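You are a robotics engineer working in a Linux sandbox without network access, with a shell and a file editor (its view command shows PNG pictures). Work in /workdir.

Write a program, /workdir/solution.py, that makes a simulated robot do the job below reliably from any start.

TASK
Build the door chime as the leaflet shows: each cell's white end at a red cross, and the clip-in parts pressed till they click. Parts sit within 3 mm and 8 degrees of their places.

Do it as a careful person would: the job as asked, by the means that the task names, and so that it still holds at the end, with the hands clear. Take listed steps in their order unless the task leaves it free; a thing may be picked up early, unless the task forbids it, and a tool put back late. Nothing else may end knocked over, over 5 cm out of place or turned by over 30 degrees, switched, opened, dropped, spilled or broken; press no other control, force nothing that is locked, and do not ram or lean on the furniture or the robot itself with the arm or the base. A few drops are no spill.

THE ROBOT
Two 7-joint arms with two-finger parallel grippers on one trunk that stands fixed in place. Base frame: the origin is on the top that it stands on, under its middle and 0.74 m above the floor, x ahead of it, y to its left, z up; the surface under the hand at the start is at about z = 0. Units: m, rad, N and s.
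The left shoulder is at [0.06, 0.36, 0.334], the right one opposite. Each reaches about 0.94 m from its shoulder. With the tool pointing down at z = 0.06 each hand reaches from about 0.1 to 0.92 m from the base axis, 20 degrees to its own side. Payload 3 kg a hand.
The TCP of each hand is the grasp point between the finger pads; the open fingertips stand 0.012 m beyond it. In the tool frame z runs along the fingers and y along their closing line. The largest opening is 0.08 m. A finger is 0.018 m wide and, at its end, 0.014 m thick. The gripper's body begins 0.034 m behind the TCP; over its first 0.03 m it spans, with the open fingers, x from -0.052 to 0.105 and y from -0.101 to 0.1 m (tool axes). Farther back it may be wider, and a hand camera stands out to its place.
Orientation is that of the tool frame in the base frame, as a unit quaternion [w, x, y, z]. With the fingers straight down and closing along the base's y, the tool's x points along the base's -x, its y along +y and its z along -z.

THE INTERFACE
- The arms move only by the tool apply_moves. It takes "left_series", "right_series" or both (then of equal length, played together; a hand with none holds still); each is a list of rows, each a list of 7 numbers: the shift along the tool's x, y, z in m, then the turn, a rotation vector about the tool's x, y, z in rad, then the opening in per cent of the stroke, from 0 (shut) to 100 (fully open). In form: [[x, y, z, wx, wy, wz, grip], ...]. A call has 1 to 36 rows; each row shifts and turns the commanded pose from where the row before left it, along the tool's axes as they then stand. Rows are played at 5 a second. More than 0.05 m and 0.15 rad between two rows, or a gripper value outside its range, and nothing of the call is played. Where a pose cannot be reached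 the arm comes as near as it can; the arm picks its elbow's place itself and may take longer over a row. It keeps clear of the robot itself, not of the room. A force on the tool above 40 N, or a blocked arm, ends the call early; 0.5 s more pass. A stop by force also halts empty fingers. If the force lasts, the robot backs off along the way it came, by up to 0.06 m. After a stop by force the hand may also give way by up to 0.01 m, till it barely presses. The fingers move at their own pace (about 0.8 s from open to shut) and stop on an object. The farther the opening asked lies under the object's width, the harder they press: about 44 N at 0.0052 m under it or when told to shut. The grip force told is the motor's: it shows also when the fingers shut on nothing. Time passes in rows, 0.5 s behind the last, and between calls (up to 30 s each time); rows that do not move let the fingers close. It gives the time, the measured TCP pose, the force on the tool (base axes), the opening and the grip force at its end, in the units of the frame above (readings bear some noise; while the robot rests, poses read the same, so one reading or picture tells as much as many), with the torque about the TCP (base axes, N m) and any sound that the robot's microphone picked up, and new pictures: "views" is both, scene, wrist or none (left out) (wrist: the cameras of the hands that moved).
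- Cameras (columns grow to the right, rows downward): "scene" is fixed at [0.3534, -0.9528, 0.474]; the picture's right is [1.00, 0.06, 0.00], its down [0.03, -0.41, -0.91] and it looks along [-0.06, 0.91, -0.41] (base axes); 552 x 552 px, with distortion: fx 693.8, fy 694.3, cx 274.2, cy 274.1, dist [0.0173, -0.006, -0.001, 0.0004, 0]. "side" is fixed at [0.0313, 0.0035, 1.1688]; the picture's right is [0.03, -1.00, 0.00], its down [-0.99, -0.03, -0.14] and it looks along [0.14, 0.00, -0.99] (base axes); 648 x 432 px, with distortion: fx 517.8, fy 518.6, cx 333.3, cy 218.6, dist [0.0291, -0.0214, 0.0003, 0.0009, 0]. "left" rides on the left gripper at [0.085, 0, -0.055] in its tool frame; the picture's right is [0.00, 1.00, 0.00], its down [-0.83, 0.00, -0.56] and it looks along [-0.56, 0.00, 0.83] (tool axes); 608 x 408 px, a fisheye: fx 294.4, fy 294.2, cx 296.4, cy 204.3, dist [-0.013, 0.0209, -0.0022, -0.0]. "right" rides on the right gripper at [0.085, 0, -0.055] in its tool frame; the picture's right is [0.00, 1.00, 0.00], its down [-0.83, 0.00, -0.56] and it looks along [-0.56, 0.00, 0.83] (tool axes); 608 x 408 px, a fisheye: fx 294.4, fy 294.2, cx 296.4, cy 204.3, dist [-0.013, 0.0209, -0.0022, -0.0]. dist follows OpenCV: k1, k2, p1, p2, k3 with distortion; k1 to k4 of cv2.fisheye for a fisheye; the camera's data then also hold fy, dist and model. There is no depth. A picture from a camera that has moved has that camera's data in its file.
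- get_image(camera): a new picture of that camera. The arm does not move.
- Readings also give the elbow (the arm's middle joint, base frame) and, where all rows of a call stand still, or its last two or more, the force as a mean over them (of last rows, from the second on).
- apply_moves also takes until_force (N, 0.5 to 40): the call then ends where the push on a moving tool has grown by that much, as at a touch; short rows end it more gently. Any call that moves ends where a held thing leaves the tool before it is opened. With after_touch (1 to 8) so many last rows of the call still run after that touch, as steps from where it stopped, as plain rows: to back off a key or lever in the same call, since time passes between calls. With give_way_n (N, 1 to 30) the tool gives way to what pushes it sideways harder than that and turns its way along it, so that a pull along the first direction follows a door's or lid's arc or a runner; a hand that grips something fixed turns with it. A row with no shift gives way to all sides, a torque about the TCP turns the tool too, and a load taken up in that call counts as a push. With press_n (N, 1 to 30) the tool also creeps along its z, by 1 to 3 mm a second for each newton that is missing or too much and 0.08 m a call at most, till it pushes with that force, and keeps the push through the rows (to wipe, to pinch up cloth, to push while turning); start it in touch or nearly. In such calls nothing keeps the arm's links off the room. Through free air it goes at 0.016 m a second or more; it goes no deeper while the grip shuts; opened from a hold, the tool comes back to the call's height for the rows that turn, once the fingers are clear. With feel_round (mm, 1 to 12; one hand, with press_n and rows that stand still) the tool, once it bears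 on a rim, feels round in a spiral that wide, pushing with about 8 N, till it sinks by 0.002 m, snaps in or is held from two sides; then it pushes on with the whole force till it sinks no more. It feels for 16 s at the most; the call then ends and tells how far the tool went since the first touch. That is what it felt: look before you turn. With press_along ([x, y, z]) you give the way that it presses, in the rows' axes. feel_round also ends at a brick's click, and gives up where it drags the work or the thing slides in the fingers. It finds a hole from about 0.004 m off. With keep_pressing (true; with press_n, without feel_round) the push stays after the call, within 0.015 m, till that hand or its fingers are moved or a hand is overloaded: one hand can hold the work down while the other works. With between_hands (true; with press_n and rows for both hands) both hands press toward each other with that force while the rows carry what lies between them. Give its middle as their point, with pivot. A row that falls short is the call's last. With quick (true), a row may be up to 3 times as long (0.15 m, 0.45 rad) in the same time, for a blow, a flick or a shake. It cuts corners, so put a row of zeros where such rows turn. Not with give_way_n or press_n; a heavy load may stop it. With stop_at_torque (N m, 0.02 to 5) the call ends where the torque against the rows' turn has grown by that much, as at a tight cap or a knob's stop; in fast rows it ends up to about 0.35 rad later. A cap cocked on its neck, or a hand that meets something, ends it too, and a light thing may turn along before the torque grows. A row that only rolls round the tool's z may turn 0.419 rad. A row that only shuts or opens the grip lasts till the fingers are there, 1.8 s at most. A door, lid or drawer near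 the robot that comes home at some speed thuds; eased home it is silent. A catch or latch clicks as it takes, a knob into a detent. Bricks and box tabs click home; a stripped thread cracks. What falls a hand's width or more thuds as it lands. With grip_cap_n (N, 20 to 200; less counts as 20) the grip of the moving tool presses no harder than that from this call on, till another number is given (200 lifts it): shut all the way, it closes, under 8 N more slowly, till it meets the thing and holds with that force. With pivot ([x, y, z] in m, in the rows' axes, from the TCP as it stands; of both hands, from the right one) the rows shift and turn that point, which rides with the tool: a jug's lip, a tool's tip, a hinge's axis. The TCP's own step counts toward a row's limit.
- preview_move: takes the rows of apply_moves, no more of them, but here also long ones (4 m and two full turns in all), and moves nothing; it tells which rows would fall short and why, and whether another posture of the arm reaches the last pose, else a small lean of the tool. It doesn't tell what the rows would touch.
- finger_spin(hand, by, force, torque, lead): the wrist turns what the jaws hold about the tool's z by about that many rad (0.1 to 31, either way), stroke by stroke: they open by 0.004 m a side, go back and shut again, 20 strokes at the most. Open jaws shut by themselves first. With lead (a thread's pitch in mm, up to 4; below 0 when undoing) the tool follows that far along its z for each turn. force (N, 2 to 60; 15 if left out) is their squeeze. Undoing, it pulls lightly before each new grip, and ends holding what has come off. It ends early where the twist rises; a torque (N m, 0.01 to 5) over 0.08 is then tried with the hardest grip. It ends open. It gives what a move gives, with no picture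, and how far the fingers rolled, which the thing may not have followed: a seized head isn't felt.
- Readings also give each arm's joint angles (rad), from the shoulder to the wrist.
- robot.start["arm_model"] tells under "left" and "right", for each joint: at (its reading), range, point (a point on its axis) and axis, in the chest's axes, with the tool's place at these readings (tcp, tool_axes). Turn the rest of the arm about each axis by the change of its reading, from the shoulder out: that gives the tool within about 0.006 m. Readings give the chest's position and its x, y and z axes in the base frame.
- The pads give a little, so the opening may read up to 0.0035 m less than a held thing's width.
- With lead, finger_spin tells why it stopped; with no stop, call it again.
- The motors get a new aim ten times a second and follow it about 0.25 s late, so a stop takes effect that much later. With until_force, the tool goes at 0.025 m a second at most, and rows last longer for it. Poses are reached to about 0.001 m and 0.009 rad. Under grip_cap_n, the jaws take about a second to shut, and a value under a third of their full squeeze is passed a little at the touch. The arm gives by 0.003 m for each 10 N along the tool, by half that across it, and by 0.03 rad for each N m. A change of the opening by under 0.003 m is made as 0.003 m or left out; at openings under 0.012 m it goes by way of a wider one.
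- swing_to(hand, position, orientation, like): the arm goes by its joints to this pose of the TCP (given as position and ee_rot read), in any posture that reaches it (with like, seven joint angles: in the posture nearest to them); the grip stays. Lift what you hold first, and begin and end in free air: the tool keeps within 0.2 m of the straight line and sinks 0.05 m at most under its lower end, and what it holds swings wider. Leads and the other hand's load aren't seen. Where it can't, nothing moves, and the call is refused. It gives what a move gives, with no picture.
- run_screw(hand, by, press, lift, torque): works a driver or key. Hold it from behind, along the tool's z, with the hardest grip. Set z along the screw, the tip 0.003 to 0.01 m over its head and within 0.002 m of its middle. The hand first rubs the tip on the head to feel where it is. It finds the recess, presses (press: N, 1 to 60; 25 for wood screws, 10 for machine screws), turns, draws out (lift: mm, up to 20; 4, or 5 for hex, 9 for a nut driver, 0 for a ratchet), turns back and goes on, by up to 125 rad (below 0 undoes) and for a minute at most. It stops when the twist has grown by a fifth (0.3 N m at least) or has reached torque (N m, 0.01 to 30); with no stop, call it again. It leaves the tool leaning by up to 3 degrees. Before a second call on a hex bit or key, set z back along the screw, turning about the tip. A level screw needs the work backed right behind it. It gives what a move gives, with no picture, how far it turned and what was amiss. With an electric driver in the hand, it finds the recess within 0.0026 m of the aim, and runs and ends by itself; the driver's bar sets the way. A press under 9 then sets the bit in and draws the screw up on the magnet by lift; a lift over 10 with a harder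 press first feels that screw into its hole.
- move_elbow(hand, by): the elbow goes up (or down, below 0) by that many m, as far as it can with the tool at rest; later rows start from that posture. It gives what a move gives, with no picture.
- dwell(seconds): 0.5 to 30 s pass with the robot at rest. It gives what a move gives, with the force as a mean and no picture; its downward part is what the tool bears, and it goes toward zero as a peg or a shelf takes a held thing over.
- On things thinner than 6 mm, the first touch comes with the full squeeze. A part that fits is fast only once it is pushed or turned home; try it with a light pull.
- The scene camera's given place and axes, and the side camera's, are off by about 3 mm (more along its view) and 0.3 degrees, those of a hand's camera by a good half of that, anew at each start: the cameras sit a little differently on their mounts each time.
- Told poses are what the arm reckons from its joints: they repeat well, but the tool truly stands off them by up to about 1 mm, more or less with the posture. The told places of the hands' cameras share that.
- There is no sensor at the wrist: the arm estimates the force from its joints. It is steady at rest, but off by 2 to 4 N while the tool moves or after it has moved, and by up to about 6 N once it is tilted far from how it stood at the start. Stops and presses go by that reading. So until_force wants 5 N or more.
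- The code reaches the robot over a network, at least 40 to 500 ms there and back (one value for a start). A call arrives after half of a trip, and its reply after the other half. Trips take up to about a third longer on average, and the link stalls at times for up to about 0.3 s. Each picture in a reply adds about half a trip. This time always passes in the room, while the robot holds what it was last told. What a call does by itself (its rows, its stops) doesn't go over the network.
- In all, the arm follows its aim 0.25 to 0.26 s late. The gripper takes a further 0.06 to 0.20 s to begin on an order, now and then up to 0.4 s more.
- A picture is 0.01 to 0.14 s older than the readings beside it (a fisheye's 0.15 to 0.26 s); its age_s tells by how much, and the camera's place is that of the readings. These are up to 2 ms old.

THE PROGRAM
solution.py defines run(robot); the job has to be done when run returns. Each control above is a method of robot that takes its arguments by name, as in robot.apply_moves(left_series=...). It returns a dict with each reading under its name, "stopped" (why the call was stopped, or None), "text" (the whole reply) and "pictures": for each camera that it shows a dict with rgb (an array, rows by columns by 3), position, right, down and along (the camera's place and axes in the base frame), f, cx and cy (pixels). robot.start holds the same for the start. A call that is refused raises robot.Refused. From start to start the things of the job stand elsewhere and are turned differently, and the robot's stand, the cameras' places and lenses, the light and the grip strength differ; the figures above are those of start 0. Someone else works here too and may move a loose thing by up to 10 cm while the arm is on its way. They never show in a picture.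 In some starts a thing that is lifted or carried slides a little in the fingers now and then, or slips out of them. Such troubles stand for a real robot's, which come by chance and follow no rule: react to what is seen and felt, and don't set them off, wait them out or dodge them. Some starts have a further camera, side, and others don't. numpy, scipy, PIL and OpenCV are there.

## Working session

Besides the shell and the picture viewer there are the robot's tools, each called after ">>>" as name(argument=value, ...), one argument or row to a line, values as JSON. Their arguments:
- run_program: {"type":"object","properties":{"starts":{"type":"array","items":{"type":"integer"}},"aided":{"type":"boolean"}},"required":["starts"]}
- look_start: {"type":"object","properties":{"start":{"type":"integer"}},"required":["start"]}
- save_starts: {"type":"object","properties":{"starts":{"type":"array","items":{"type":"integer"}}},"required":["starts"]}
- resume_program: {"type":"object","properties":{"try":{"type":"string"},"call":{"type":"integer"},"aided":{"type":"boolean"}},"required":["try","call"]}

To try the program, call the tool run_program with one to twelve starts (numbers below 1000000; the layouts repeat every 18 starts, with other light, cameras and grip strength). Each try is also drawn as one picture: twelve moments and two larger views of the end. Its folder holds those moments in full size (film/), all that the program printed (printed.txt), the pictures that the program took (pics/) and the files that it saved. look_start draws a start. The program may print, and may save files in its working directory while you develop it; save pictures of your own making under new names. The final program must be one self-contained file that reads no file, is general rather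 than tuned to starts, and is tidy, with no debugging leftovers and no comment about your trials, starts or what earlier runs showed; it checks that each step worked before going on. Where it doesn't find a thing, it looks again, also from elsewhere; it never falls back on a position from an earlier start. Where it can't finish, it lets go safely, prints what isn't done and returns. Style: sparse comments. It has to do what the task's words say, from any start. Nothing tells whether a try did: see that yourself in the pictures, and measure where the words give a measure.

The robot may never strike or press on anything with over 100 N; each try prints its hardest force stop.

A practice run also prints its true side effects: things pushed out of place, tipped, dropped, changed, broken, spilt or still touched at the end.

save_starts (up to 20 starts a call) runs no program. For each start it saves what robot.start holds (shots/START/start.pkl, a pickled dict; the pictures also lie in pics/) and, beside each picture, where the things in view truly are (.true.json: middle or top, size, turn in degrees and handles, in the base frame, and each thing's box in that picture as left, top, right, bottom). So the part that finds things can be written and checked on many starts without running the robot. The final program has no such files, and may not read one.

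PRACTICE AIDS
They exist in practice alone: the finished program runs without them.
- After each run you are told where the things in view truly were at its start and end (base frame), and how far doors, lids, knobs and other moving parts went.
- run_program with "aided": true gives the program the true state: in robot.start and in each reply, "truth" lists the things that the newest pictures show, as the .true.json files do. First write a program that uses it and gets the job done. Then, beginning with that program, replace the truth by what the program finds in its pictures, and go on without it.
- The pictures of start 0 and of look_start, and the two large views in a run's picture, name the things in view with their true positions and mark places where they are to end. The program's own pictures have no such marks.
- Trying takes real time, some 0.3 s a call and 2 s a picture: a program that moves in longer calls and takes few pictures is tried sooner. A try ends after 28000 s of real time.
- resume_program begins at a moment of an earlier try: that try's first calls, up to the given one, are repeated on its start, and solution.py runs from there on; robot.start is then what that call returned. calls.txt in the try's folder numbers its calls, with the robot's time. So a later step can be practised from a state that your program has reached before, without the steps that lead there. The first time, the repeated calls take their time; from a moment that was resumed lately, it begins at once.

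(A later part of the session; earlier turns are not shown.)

```bash
cd /workdir && cat src/h_bench.py
```

```text
# ---------------------------------------------------------------- what is where

class Part:
    """A loose part. checked: seen from close by; sigma: how its pose may vary; jammed: it stands too high in its seat.

    in_hand: its pose in the holding tool's frame; shown: that pose as the hand's camera last had it."""

    def __init__(self, kind, pose, sigma=ON_TABLE):
        self.kind, self.pose, self.sigma = kind, pose, sigma
        self.checked, self.jammed, self.setbacks = False, False, 0
        self.in_hand = self.shown = None

    @property
    def centre(self):
        return apply(self.pose, self.kind.centre)

    @property
    def on_edge(self):
        """Whether it is a bar that stands upright, as in its rack."""
        return self.kind in BARS and self.pose[2, 2] > 0.9

    @property
    def fallen(self):
        return self.kind in BARS and not self.on_edge

    def headroom(self, tool):
        """How far a tool has to rise from that pose for its fingers to be clear of the part."""
        return max(RISE, apply(self.pose, self.kind.shape.corners)[:, 2].max() + 0.03 - tool[2, 3])

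    def distance(self, place):
        return bulk_box(self.kind.shape, self.pose).distances(place[None]).min()

    def overlaps(self, other):
        """Whether the two would fill the same space, so that one of them is a false sighting."""
        boxes, others = (Boxes.around(part.kind.shape.bounds, part.pose) for part in (self, other))
        return other is not self and other.kind not in BARS and boxes.gaps(others).min() < -5 * MM


def bulk_box(shape, pose, margin=0.0):
    return Boxes.around([(shape.corners.min(0), shape.corners.max(0))], pose, margin)


def leaflet_boxes(pose):
    """The leaflet's sloping front, its back, and the wall behind the table; before it is found, wherever these may be."""
    if pose is None:
        return Boxes.around([((0.42, -2, 0), (1.5, 2, 0.27)), ((0.69, -2, 0), (1.5, 2, 2))])
    slope = pose @ frame(axes=rot(np.arctan2(265, 145) * EX))
    return (Boxes.around([((-0.21, 0, -0.05), (0.21, 0.302, 0))], slope)
            + Boxes.around([((-0.21, 0.06, 0), (0.21, 0.195, 0.1)), ((-0.21, 0.1, 0), (0.21, 0.195, 0.17))], pose)
            + Boxes.around([((0.11, -2, 0), (0.5, 2, 2))], frame(apply(pose, (0, 0.0965, 0)))))


def holder_boxes(part):
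    """The tray under a cell, or the rack under a bar."""
    if part.kind is CELL:
        return Boxes.around([((-0.045, -0.02, -TRAY_FLOOR), (0.045, 0.02, 0.006))], part.pose)
    blocks = [((x - 0.009, -0.027, -RACK_FLOOR), (x + 0.009, 0.027, 0.009)) for x in (0.05, -0.05)]
    return Boxes.around(blocks + [((-0.05, -0.027, -RACK_FLOOR), (0.05, 0.027, 0))], part.pose)


class Bench:
    """All that is known about the things on the table."""

    def __init__(self, robot):
        self.arms = [Arm(robot, side) for side in ("left", "right")]
        self.plate = self.leaflet = self.free = self.last_aim = None
        self.last_seen, self.refuted = {}, []
        self.loose, self.seated, self.holders = [], [], []
        self.clutter = [Boxes.around([((0.1, -2, 0), (1.5, 2, 0.06))])]

    def built(self):
        return [] if self.plate is None else [(PLATE, self.plate)] + [(kind.shape, self.plate @ seat) for kind, seat in self.seated]

    def scene(self, without=None):
        """The (shape, pose) of each known thing."""
        things = self.built() + [(part.kind.shape, part.pose) for part in self.loose if part is not without]
        things += [(arm.held.kind.shape, arm.pose @ arm.held.in_hand) for arm in self.arms if arm.held and arm.held is not without]
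        return things + ([] if self.leaflet is None else [(LEAFLET, self.leaflet)])

    def room(self, arm, without=None, planning=False):
        detail = bulk = sum(self.holders + self.clutter, Boxes.around([]))
        other = self.other(arm)
        things = [(shape, pose, 0.0) for shape, pose in self.built()]
        things += [(other.held.kind.shape, other.pose @ other.held.in_hand, 3 * MM)] if other.held else []
        things += [(part.kind.shape, part.pose, (1 if part.checked else 3) * MM) for part in self.loose if part is not without]
        for shape, pose, margin in things:
            detail, bulk = detail + Boxes.around(shape.bounds, pose, margin), bulk + bulk_box(shape, pose, margin)
        return Room(arm.chain, detail, bulk, leaflet_boxes(self.leaflet), other.chain.links(other.parking if planning else other.angles), planning)

    def other(self, arm):
        return self.arms[1 - self.arms.index(arm)]

    def arms_for(self, place):
        """The arms, the one that works more easily at that place first."""
        return sorted(self.arms, key=lambda arm: arm.strain(place) + 0.08 * arm.parked())

    def spots(self, room, near):
        """Free places on the table at which to put a part down: the handiest first, then two that suit both arms."""
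        clearance = room.bulk.distances(self.free + 0.02 * EZ).min(1)
        least, most = np.sort([arm.strain(self.free) for arm in self.arms], 0)
        cramped = np.maximum(0.2 - TRUNK.distances(self.free + 0.02 * EZ).min(1), 0) - np.minimum(clearance, 0.13)
        spots = []
        for count, costs in ((6, least + 0.4 * np.linalg.norm(self.free - near, axis=1)), (8, most)):
            for index in np.argsort(costs + 3 * cramped):
                if clearance[index] > 0.06 and len(spots) < count and all(np.linalg.norm(self.free[index] - spot) > 0.12 for spot in spots):
                    spots.append(self.free[index])
        return spots

    def missing(self):
        """The kinds of which fewer parts are known than the chime has."""
        known = [part.kind for part in self.loose + [arm.held for arm in self.arms if arm.held]] + [kind for kind, _ in self.seated]
        return [kind for kind, count in KIT.items() if known.count(kind) < count]

    def clearances(self, places, parts=()):
        """How far places on the table are from the robot, the leaflet, the plate and those parts; 0 if out of reach."""
        boxes = TRUNK + leaflet_boxes(self.leaflet) + bulk_box(PLATE, self.plate)
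        boxes = sum([bulk_box(part.kind.shape, part.pose) for part in parts], boxes)
        near = (np.linalg.norm(places - self.plate[:3, 3], axis=-1) < 0.8) & (places[..., 0] > 0.03)
        clearances = np.zeros(near.shape)
        for box in range(len(boxes.centres)):
            distances = boxes[[box]].distances(places[near] * [1, 1, 0] + 0.01 * EZ)[:, 0]
            clearances[near] = np.minimum(clearances[near], distances) if box else distances
        return clearances

    def chart_table(self, views):
        """Finds the parts, what holds them, the other things that stand about, and the free places."""
        self.clutter = []
        self.notice_bars(views)
        self.notice(views)
        self.holders = [holder_boxes(part) for part in self.loose if part.kind is CELL or part.on_edge]
        chart = table_chart()
        wood, shown = bare(views, chart.points, [(LEAFLET, self.leaflet)])
        self.clutter = find_clutter(chart, shown & ~wood & (self.clearances(chart.points, self.loose) > 0.015))
        free = chart.morph(chart.morph(wood, cv2.MORPH_CLOSE, 0.024), cv2.MORPH_ERODE, 0.1)
        free &= (np.linalg.norm(chart.points - self.plate[:3, 3], axis=-1) < 0.62) & (chart.points[..., 0] > 0.1)
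        self.free = chart.points[::10, ::10][free[::10, ::10]]

    def misleads(self, places):
        """Whether a closer look has twice found nothing there."""
        return np.sum([np.linalg.norm((places - other)[..., :2], axis=-1) < 0.035 for other in self.refuted], 0) > 1

    def notice_bars(self, views):
        """Adds the bars that the views show standing side by side in their rack."""
        middle, reach = self.plate[:3, 3], 0.65
        for kind in (LONG_BAR, SHORT_BAR):
            chart = table_chart(RACK_FLOOR + 2 * kind.body[2])
            allowed = (self.clearances(chart.points, self.loose) > 0.02) & (np.linalg.norm(chart.points - middle, axis=-1) < reach)
            score, top = find_top(views, kind, chart, np.arange(0, 180, 1.5), [(LEAFLET, self.leaflet)], allowed)
            if score > 0.35:
                self.loose.append(Part(kind, top @ under_top(kind)))
                middle, reach = top[:3, 3], 0.2

    def worth_a_look(self, places):
        """Where on the table a fallen bar may lie."""
        x, y, _ = np.moveaxis(places - self.plate[:3, 3], -1, 0)
        return (np.abs(y) < 0.66) & (x < 0.45) & (places[..., 0] > 0) & ~self.misleads(places)

    def notice_fallen_bar(self, view, kind, near):
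        score, middle = spot_bar(view, kind, near, self.scene(), self.worth_a_look)
        note('spot', score, middle[:3, 3], np.arctan2(middle[1, 0], middle[0, 0]) / DEG)
        if score > 0.55:
            self.loose.append(Part(kind, flattened(kind, middle @ frame(-kind.centre)), ASKEW))

    def gone(self, view, part):
        points = apply(part.pose, part.kind.centre + part.kind.body * (np.indices((5, 5, 5)).reshape(3, -1).T - 2) / 3)
        sights, pixels = points - view.pose[:3, 3], view.project(points)
        depth, behind, _ = view.render(unit(sights), self.scene(part))
        seen = view.covers(pixels) & (behind != UNKNOWN) & (depth > np.linalg.norm(sights, axis=1))
        columns, rows = np.round(pixels[seen]).astype(int).T
        own = np.isin(view.paints[rows, columns], part.kind.shape.paint)
        return seen.mean() > 0.7 and np.linalg.norm(sights[0]) < 0.45 and own.mean() < 0.04

    def on_plate(self, place):
        return bulk_box(PLATE, self.plate).distances(place[None] * [1, 1, 0] + MM * EZ).min() == 0

    def supports(self, kind, place):
        """The heights at which a part may lie there, each with how level it then lies."""
        foot = place[None] * [1, 1, 0]
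        if self.on_plate(place):
            return [(floor, ASKEW) for floor in (2 * MM, PLATE_TOP + 3 * MM, PLATE_TOP + 15 * MM, PLATE_TOP + 30 * MM)]
        in_tray = kind is CELL and (not self.holders or any(holder.distances(foot).min() == 0 for holder in self.holders))
        return [(TRAY_FLOOR * in_tray, ON_TABLE), (4 * MM, ASKEW)]

    def recognise(self, views, paint, place, without=None):
        """The sighting of a part of that paint which explains the views best, or None."""
        sightings = []
        for kind in [kind for kind in KIT if kind.paint == paint]:
            for floor, sigma in self.supports(kind, place):
                if not any(sighting.kind is kind and sighting.quality > 0.7 for sighting in sightings):
                    sighting = identify(views, kind, place, self.scene(without), floor, sigma, without and without.pose)
                    sightings += [sighting] if sighting and sighting.good() else []
        return max(sightings, key=lambda sighting: sighting.worth, default=None)

    def notice(self, views, anything=False):
        """Forgets the parts that the views show to be gone, and adds those that they show anew: the missing ones, or any."""
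        def wanted():
            return [kind for kind in KIT if kind not in BARS and (anything or kind in self.missing())]
        self.loose = [part for part in self.loose if part.kind in BARS or not any(self.gone(view, part) for view in views)]
        hints, tried = [], []
        for view in views if wanted() else []:
            expected = view.expected(self.scene())
            for kind in wanted():
                fallen = [np.unique(kind.shape.paint)] * (kind in self.last_seen)
                hints += [(distance, place, kind.paint, view) for paints in [[kind.paint], *fallen] for distance, place in blobs(view, kind, paints, expected)]
        for distance, place, paint, view in sorted(hints, key=lambda hint: (hint[2] == GREY, hint[0])):
            afar = bool(distance > 0.25)
            taken = [TRUNK] + afar * self.clutter + [bulk_box(part.kind.shape, part.pose, 7 * MM) for part in self.loose
                                                     if paint in (part.kind.paint, GREY) or (afar and part.on_edge)]
            if (paint not in [kind.paint for kind in wanted()] or np.linalg.norm(place - self.plate[:3, 3]) > 0.7 or self.misleads(place)
                    or any(boxes.distances(place[None]).min() < 5 * MM for boxes in taken)
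                    or any(seen is view and np.linalg.norm(place - other) < 0.01 for other, seen in tried)):
                continue
            tried.append((place, view))
            sighting = self.recognise([view], paint, place)
            if sighting and (paint in [kind.paint for kind in self.missing()] or (sighting.sigma is ON_TABLE and sighting.quality > 0.7)):
                self.loose.append(Part(sighting.kind, sighting.pose, sighting.sigma))
```

```bash
cd /workdir && cat show2.py && ./lb.sh 026_start102 0 60 | head -30; ./lb.sh 026_start102 300 380 | grep -v stop:; python show2.py 026s102:45,46,47,48,49,50
```

```text
from dev import *
import sys
ims=[]
for a in sys.argv[1:]:
    run,fs=a.split(':')
    for f in fs.split(','):
        v=loadv(f'runs/{run.replace("s","_start")}/v{int(f):03d}.pkl'); im=draw(v,[],1,gamma=0.9); cv2.putText(im,run+' '+f,(5,25),0,.8,(0,255,255),2); ims.append(im)
save('v/a.png',grid(ims,3))
 300.1 inspect strap None [v047]r
 300.1 PRINT the strap is not where it was; trying again 
 304.3 inspect strap None [v048]r
 304.3 PRINT the strap is not where it was; trying again 
 369.4 inspect strap <strap (0 0 1) 1 0.145 0.481 False> [v063]r
 369.4 move strap right (549.0 -431.5 6.0 mm) (0 0 1) -> (344.8 -160.4 34.0 mm) (0 0 1) True False 
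 371.9 locate [-0.5 0.1 0.0 mm | 0.0 -0.0 -0.1 deg] 1 [v064]r
 374.9 at part [0.3 0.1 -0.3 mm | -0.0 0.0 -0.1 deg] 
 376.4 width -0.0005 
 376.4 hold [-0.3 -0.1 -0.0 mm | -0.0 -0.0 -0.1 deg] 0.992 [v065]r
 379.9    stop r6 the held thing left the tool[0.3, -1.4, -1.4] z 72.0 w 0.0 
 379.9 PRINT the right arm stopped: stopped in row 6 (right hand): the held thing left the tool 
```

View /workdir/v/a.png

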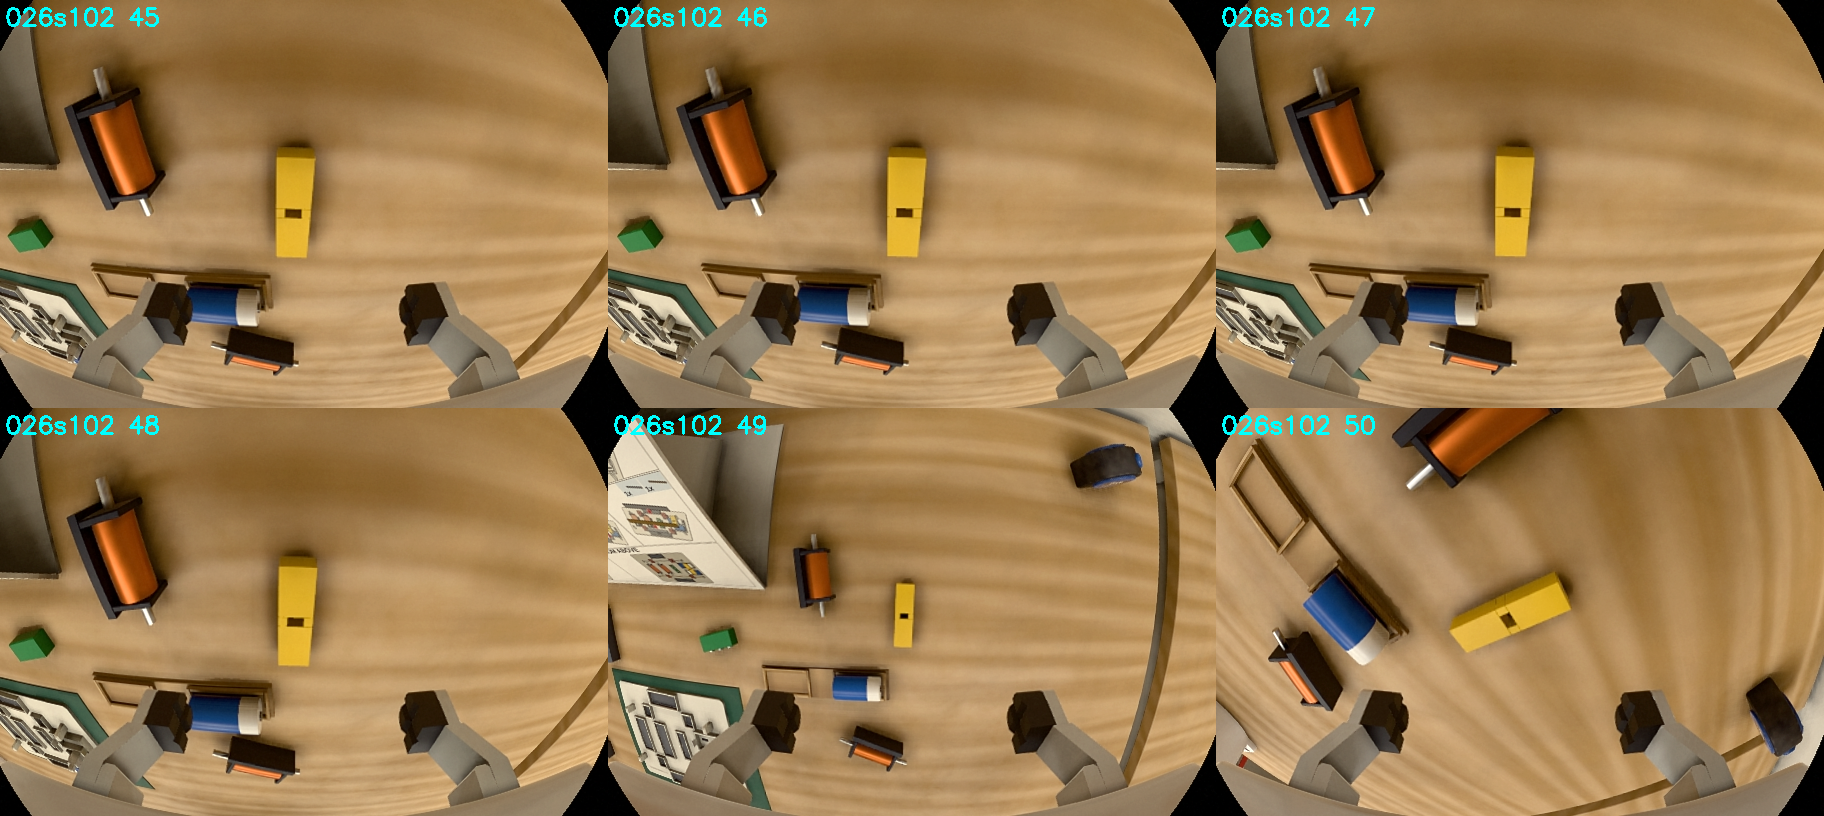

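```bash
cd /workdir && cat rp.py && cat src/c_wfind.py && cat exp/log.py
```

```text
"""rebuild the bench of a real run at view n"""
from dev import *
import types,sys,time
st=pickle.load(open('shots/0/start.pkl','rb'))
def rebuild(d,n):
    b=Builder(types.SimpleNamespace(start=st))
    views=[loadv(f'{d}/v{i:03d}.pkl') for i in range(8)]
    v14=loadv(f'{d}/v014.pkl'); b.plate,b.leaflet=v14.d['plate'],v14.d['leaflet']
    for a in b.arms: a.angles=a.parking; a.pose=a.chain.links(a.parking)[7]
    b.chart_table(views)
    v=loadv(f'{d}/v{n:03d}.pkl'); b.plate=v.d['plate']
    b.loose=[Part(KINDS[k],p) for k,p in v.d['loose']]; b.seated=[(KINDS[k],s) for k,s in v.d['seated']]
    b.allows=lambda arm,tool: hand_boxes(.03).carried(np.array([tool,shifted(tool,.05*EZ)])).gaps(TRUNK).min()>.02
    return b
if __name__=='__main__':
    b=rebuild(sys.argv[1],int(sys.argv[2]))
    for p in b.loose: print(p.kind.name,(p.centre*1e3).round(),up_axis(p.pose),np.arctan2(p.pose[1,0],p.pose[0,0])/DEG)
    for c in b.clutter: print('clutter',c.centres*1e3,c.halves*1e3)
    kind,place=b.steps_left()[0]; part=[p for p in b.loose if p.kind is kind][0]; part.checked=True
    for easy in (True,False):
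        t=time.process_time(); pl=Planner(b,part,easy=easy); m=pl.toward(place)
        print('spots',[(s[:2]*1e3).round().tolist() for s in pl.spots])
        print(easy,m and (m.arm.side,m.pose[:3,3]*1e3,m.seat is not None),'seatings',[(x.arm.side,x.grip.across) for x in pl.last_moves],len(pl.reached),sum(pl.reached.values()),time.process_time()-t)


# ---------------------------------------------------------------- finding things

ON_TABLE = (8 * MM, 8 * MM, FIXED, FIXED, FIXED, 0.2)
ASKEW = (8 * MM, 8 * MM, 6 * MM, 0.3, 0.3, 0.3)


def blobs(view, kind, paints, expected):
    """How far off, and where, a view has patches of those paints, of the size of such a part, that are not expected there."""
    accounted = cv2.dilate(np.isin(expected, (UNKNOWN, *paints)).astype(np.uint8), np.ones((5, 5), np.uint8))
    mask = cv2.morphologyEx((np.isin(view.paints, paints) & (accounted == 0)).astype(np.uint8), cv2.MORPH_OPEN, np.ones((3, 3), np.uint8))
    _, _, stats, centres = cv2.connectedComponentsWithStats(mask)
    places = []
    for area, ray in zip(stats[1:, cv2.CC_STAT_AREA], view.rays(centres[1:])):
        distance = (view.pose[2, 3] - 0.015) / max(-ray[2], 1e-3)
        faces = 4 * kind.body.prod() / kind.body
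        if distance < 0.65 and max(faces.min() / 4, faces.max() / 25) < area * (distance / view.focal[0]) ** 2 < 2.5 * faces.sum():
            places.append((distance, view.pose[:3, 3] + ray * distance))
    return places


class Patch:
    """A square of a view around a place, against which poses of a part are scored."""
    SIZE = 64

    def __init__(self, view, kind, place, others):
        self.view, self.kind = view, kind
        sight = place - view.pose[:3, 3]
        across = unit(np.cross(sight, view.pose[:3, 1]))
        self.steps = np.array([across, np.cross(unit(sight), across)]) * (2.6 * kind.shape.radius + 0.016) / self.SIZE
        self.rays = unit(sight + (np.indices((self.SIZE, self.SIZE)).reshape(2, -1).T - self.SIZE / 2) @ self.steps)
        self.behind = view.render(self.rays, others)
        pixels = view.project(view.pose[:3, 3] + self.rays)
        colours = view.sample(pixels)
        self.seen = view.covers(pixels) & (self.behind[1] != UNKNOWN)
        cost = paint_cost(colours, self.behind[1])
        plain = self.seen & (cost < 0.12)
        light = np.median(colours[plain].sum(1) / self.behind[2][plain].sum(1)) if plain.sum() > 200 else 1.0
        self.tones = tone(colours / np.clip(light, 0.6, 1.3))
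        self.background = np.minimum(cost, 0.4)

    def gains(self, colour):
        """For each pixel, how much better that colour explains it than what lies behind the part."""
        return self.seen * (self.background - np.minimum(np.linalg.norm(self.tones - tone(colour), axis=-1), 0.45) + 0.1)

    def gain(self, pose):
        """The summed gain of the part in that pose, and the area that it covers (square m)."""
        _, _, colour, met = self.view.render_over(self.rays, self.kind.shape, pose, self.behind)
        return np.array([self.gains(colour)[met].sum(), self.seen[met].sum()]) * np.sum(self.steps[0] ** 2)

    def slide(self, poses):
        """Shifts each pose level to where it explains the most; returns the gains and the shifted poses."""
        shape, origin, size = self.kind.shape, self.view.pose[:3, 3], self.SIZE
        paints, rises = np.repeat(np.unique(shape.paint), 3), np.tile([0, 0.5, 1], len(np.unique(shape.paint)))
        spectra = np.fft.rfft2(self.gains(shaded(paints, rises)[:, None]).reshape(-1, size, size))
        shifts = (np.indices((size, size)).reshape(2, -1).T + size // 2) % size - size // 2
        found = []
        for pose in poses:
            depth, face = shape.cast(apply(inverse(pose), origin), self.rays @ pose[:3, :3])
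            rise = np.round(2 * np.clip(shape.planes[face, :3] @ pose[2, :3], 0, 1)) / 2
            masks = np.isfinite(depth) & (shape.paint[face] == paints[:, None]) & (rise == rises[:, None])
            gains = np.fft.irfft2((spectra * np.fft.rfft2(masks.reshape(-1, size, size)).conj()).sum(0)).ravel()
            best = np.argmax(np.where(np.linalg.norm(shifts, axis=1) < size / 4, gains, -np.inf))
            sight = apply(pose, self.kind.centre) - origin
            moved = sight + shifts[best] @ self.steps
            found.append((gains[best], shifted(pose, moved * sight[2] / moved[2] - sight)))
        return found


class Sighting:
    """A fitted pose of a part. worth: colour evidence; quality: share of edges found; lead: its lead over other poses."""

    def __init__(self, kind, pose, patches, others, sigma):
        self.kind, self.sigma = kind, sigma
        self.pose, self.quality = fit([patch.view for patch in patches], kind.shape, pose, others, sigma, (5, 3, 2))
        gain, area = sum(patch.gain(self.pose) for patch in patches)
        self.match, self.lead = gain / max(area, 1e-9), 1.0
        self.worth = gain * (1 + self.quality) * (0.9 if sigma is ASKEW else 1)

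    def good(self):
        return self.quality > 0.5 and self.match > (0.05 if self.quality > 0.7 else 0.12)


def turn_between(kind, first, second):
    """The least turn between two poses of a part, leaving out what its symmetry hides."""
    if kind is CELL:
        return np.arccos(np.clip(first[:3, 0] @ second[:3, 0], -1, 1))
    if kind in (STRAP, SHORT_BAR, LONG_BAR):
        return np.arccos(np.clip(np.abs(np.sum(first[:3, :3] * second[:3, :3], 0)).min(), 0, 1))
    return min(gap(first @ twin, second)[1] for twin in kind.twins)


def identify(views, kind, place, others, floor=0.0, sigma=ON_TABLE, before=None):
    """Tries every way in which the part can lie where the last view shows that place. A tie goes to how it lay before."""
    def at(height):
        sight = place - views[-1].pose[:3, 3]
        return place + sight * (floor + height - place[2]) / sight[2]
    patches = [Patch(view, kind, at(0.015), others) for view in views]
    guesses = []
    for up in kind.rests:
        found = patches[-1].slide([kind.resting(up, yaw, at(kind.body @ np.abs(up)), floor) for yaw in np.arange(0, 360, 10) * DEG])
        gains = np.array([gain for gain, _ in found])
        guesses += [found[peak] for peak in np.flatnonzero((gains >= np.roll(gains, 1)) & (gains > np.roll(gains, -1)))]
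    guesses.sort(key=lambda guess: -guess[0])
    sightings = []
    for gain, pose in guesses:
        if len(sightings) < 8 and gain > 0.6 * guesses[0][0] and all(turn_between(kind, pose, s.pose) > 0.3 for s in sightings):
            sightings.append(Sighting(kind, pose, patches, others, sigma))
    if not sightings:
        return None
    for sighting in sightings:
        sighting.worth *= 1.03 if before is not None and sighting.pose[2, :3] @ before[2, :3] > 0.9 else 1
    best = max(sightings, key=lambda sighting: sighting.worth)
    rivals = [sighting.worth for sighting in sightings if turn_between(kind, sighting.pose, best.pose) > 0.5]
    best.lead = 1 - max(rivals, default=0) / max(best.worth, 1e-9)
    return best


import pickle, time, os
np.set_printoptions(precision=2, suppress=True, linewidth=200)
_log = open('log.txt', 'w', buffering=1); _clock = [0.0]; _count = [0]; _t0 = time.time(); B = [None]
def _show(a):
    if isinstance(a, np.ndarray) and a.shape == (6,): return '[%s mm | %s deg]' % (' '.join('%.1f' % v for v in a[:3] * 1e3), ' '.join('%.1f' % v for v in a[3:] / DEG))
    if isinstance(a, np.ndarray) and a.shape == (3,): return '(%s)' % ' '.join('%.0f' % v for v in a) if np.abs(a).sum() == 1 else '(%s mm)' % ' '.join('%.1f' % v for v in a * 1e3)
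    if isinstance(a, (float, np.floating)): return '%.3g' % a
    if isinstance(a, tuple): return '<' + ' '.join(map(_show, a)) + '>'
    return str(a)
def note(*a):
    print('%6.1f' % _clock[0], *map(_show, a), file=_log)
_print = print
def print(*a, **k):
    _print(*a, **k)
    if 'file' not in k: note('PRINT', *a)
_snap = Arm.view
def _view(self, reply):
    view = _snap(self, reply); b = B[0]
    if not os.environ.get('NOSAVE'):
      with open('v%03d.pkl' % _count[0], 'wb') as f:
        pickle.dump(dict(image=view.image.clip(0, 255).astype(np.uint8), focal=view.focal, centre=view.centre, dist=view.dist, tool=view.tool, tcp=self.pose, angles=self.angles, mount=view.mount, width=self.width, side=self.side,
                         held=self.held and (self.held.kind.name, self.held.in_hand), plate=b.plate, loose=[(p.kind.name, p.pose) for p in b.loose], seated=[(k.name, s) for k, s in b.seated], leaflet=b.leaflet), f)
    note('  [v%03d] %s real %.0f cpu %.0f' % (_count[0], self.side, time.time() - _t0, time.process_time())); _count[0] += 1
    return view
Arm.view = _view
_take = Arm.take
def _taken(self, reply):
    _clock[0] = reply['clock']
    if reply.get('stopped') or reply.get('heard'):
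        note('   stop:', reply.get('stopped'), '| heard:', reply.get('heard'), '| F', np.array(reply[self.side + '_ft_force']).round(1).tolist(), 'z %.1f w %.1f' % (reply[self.side + '_position'][2] * 1e3, reply[self.side + '_width'] * 1e3))
    return _take(self, reply)
Arm.take = _taken
_init = Bench.__init__
def _made(self, robot):
    B[0] = self; _init(self, robot)
Bench.__init__ = _made
def _logged(cls, name):
    inner = getattr(cls, name)
    def outer(self, *a, **k):
        t = time.process_time()
        try:
            result = inner(self, *a, **k)
        except Trouble as trouble:
            note('    !', name, 'raised', trouble); raise
        if time.process_time() - t > 3 and cls is Planner or name in ('swing',): note('    .', name, getattr(self, 'side', ''), 'cpu', time.process_time() - t, result is not False)
        return result
    setattr(cls, name, outer)
for _c, _n in ((Arm, 'swing_clear'), (Arm, 'travel'), (Planner, 'toward'), (Scout, 'look'), (Scout, 'search'), (Builder, 'set_down')): _logged(_c, _n)
_sc = Arm.swing_clear
def _swing_clear(self, room, goals):
    state = dict(side=self.side, angles=self.angles, pose=self.pose, room=room, goals=goals, boxes=self.boxes())
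    try:
        return _sc(self, room, goals)
    except Trouble:
        state['room'] = dict(detail=vars(room.detail), bulk=vars(room.bulk), other=room.other); state['boxes'] = [vars(b) for b in state['boxes']]
        pickle.dump(state, open('noway%04d.pkl' % _clock[0], 'wb')); note('    noway goals', len(goals), self.angles.round(2).tolist(), self.pose[:3, 3]); raise
Arm.swing_clear = _swing_clear
```

```bash
cd /workdir && export OMP_NUM_THREADS=1 && ./build.sh exp/log.py >/dev/null 2>&1; cat dev.py | head -40; cat > t7.py <<'EOF'
from dev import *
from rp import rebuild
import sys
d=sys.argv[1]
for n in map(int,sys.argv[2:]):
    v=loadv(f'{d}/v{n:03d}.pkl')
    print(n,[(k,(apply(p,KINDS[k].centre)*1e3).round().tolist(),up_axis(p).tolist()) for k,p in v.d['loose'] if k=='strap'])
    b=rebuild(d,n)
    for part in [p for p in b.loose if p.kind is STRAP]:
        print(' gone',b.gone(v,part))
        pts=apply(part.pose, part.kind.centre + part.kind.body * (np.indices((5, 5, 5)).reshape(3, -1).T - 2) / 3)
        px=np.round(v.project(pts)).astype(int)
        print(' paints',np.bincount(v.paints[px[:,1],px[:,0]]), part.kind.shape.paint[:3], v.image[px[62,1],px[62,0]])
        s=b.recognise([v],part.kind.paint,part.centre,part)
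        print(' rec',s and (s.quality,s.match,s.lead))
EOF
python t7.py runs/026_start102 45 46 47 48 49 50
```

```text
import glob,os,pickle,sys
_g={}
def load_src(parts='abcdefghijkl'):
    code=''.join(open(f).read() for f in sorted(glob.glob('/workdir/src/*.py')) if os.path.basename(f)[0] in parts)
    open('/tmp/S.py','w').write(code)
    sys.path.insert(0,'/tmp'); sys.dont_write_bytecode=True
    import S; return S
S=load_src()
globals().update({k:v for k,v in vars(S).items() if not k.startswith('__')})
def pic(f):
    d=pickle.load(open(f,'rb')); return list(d['pictures'].values())[0]
def save(f,im): cv2.imwrite(f,np.ascontiguousarray(np.clip(im,0,255).astype(np.uint8)[...,::-1]))
def draw(view,items,k=3,centre=None,size=(200,150),gamma=0.8,raw=False):
    """items: (outline,pose)"""
    if centre is None: x0,y0,size=0,0,view.image.shape[1::-1]
    else: x0,y0=int(centre[0]-size[0]/2),int(centre[1]-size[1]/2)
    M=np.array([[k,0,-x0*k+(k-1)/2],[0,k,-y0*k+(k-1)/2]],float)
    im=cv2.warpAffine(view.image,M,(int(size[0]*k),int(size[1]*k)),flags=cv2.INTER_CUBIC)
    im=(255*(np.clip(im,0,255)/255)**gamma).astype(np.uint8)
    for o,pose in items:
        p=view.project(apply(pose,o.points))@M[:,:2].T+M[:,2]
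        ok=np.ones(len(p),bool) if raw else (np.abs(o.misfit(pose))<1)&(o.strength>0.2)
        for q,g in zip(p,ok): cv2.circle(im,(int(q[0]*16),int(q[1]*16)),14,(0,255,255) if g else (255,0,255),-1,cv2.LINE_AA,4)
    return im
def grid(ims,n):
    ims=list(ims)
    while len(ims)%n: ims.append(ims[0]*0)
    return np.vstack([np.hstack(ims[i:i+n]) for i in range(0,len(ims),n)])
np.set_printoptions(precision=2,suppress=True,linewidth=160)
def loadv(f):
    d=pickle.load(open(f,'rb')); v=View.__new__(View); v.image=d['image'].astype(np.float32)
    for k in ('focal','centre','dist','tool','mount'): setattr(v,k,d[k])
    v.hand=hand_shape(d['width']); v.d=d; return v
KINDS={k.name:k for k in KIT}
def scene_of(v,skip=None):
    d=v.d; L=[(PLATE,d['plate'])]+[(KINDS[n].shape,d['plate']@s) for n,s in d['seated']]+[(KINDS[n].shape,p) for i,(n,p) in enumerate(d['loose']) if i!=skip]
    return L
def overlay(v,shape,poses,others,k=4,size=(130,110)):
    c=v.project(apply(poses[0],shape.middle)); out=[draw(v,[],k,c,size,0.6)]
    for p in poses:
45 [('strap', [549.0, -431.0, 6.0], [0.0, 0.0, 1.0])]
 gone True
 paints [  1   0   0   0   0   0   0   0   0   0   0 124] [8 8 8] [226. 174.  40.]
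 rec (0.9402722778427545, np.float64(0.13640164811717373), np.float64(0.5721316366784935))
46 [('strap', [549.0, -431.0, 6.0], [0.0, 0.0, 1.0])]
 gone True
 paints [  2   0   0   0   0   0   0   0   0   0   0 123] [8 8 8] [225. 174.  37.]
 rec (0.9891304347826086, np.float64(0.13159775542107666), np.float64(0.5866868206438741))
47 [('strap', [548.0, -432.0, 6.0], [0.0, 0.0, 1.0])]
 gone True
 paints [  9   0   0   0   0   0   0   0   0   0   1 115] [8 8 8] [200. 157.  52.]
 rec (0.9891304347826086, np.float64(0.13913512643792958), np.float64(0.5832176704969656))
48 [('strap', [549.0, -432.0, 6.0], [0.0, 0.0, 1.0])]
 gone True
 paints [  2   0   0   0   0   0   0   0   0   0   0 123] [8 8 8] [222. 170.  35.]
 rec (0.8983705849853006, np.float64(0.13316415082126012), np.float64(0.5578216493683472))
49 []
50 []
```

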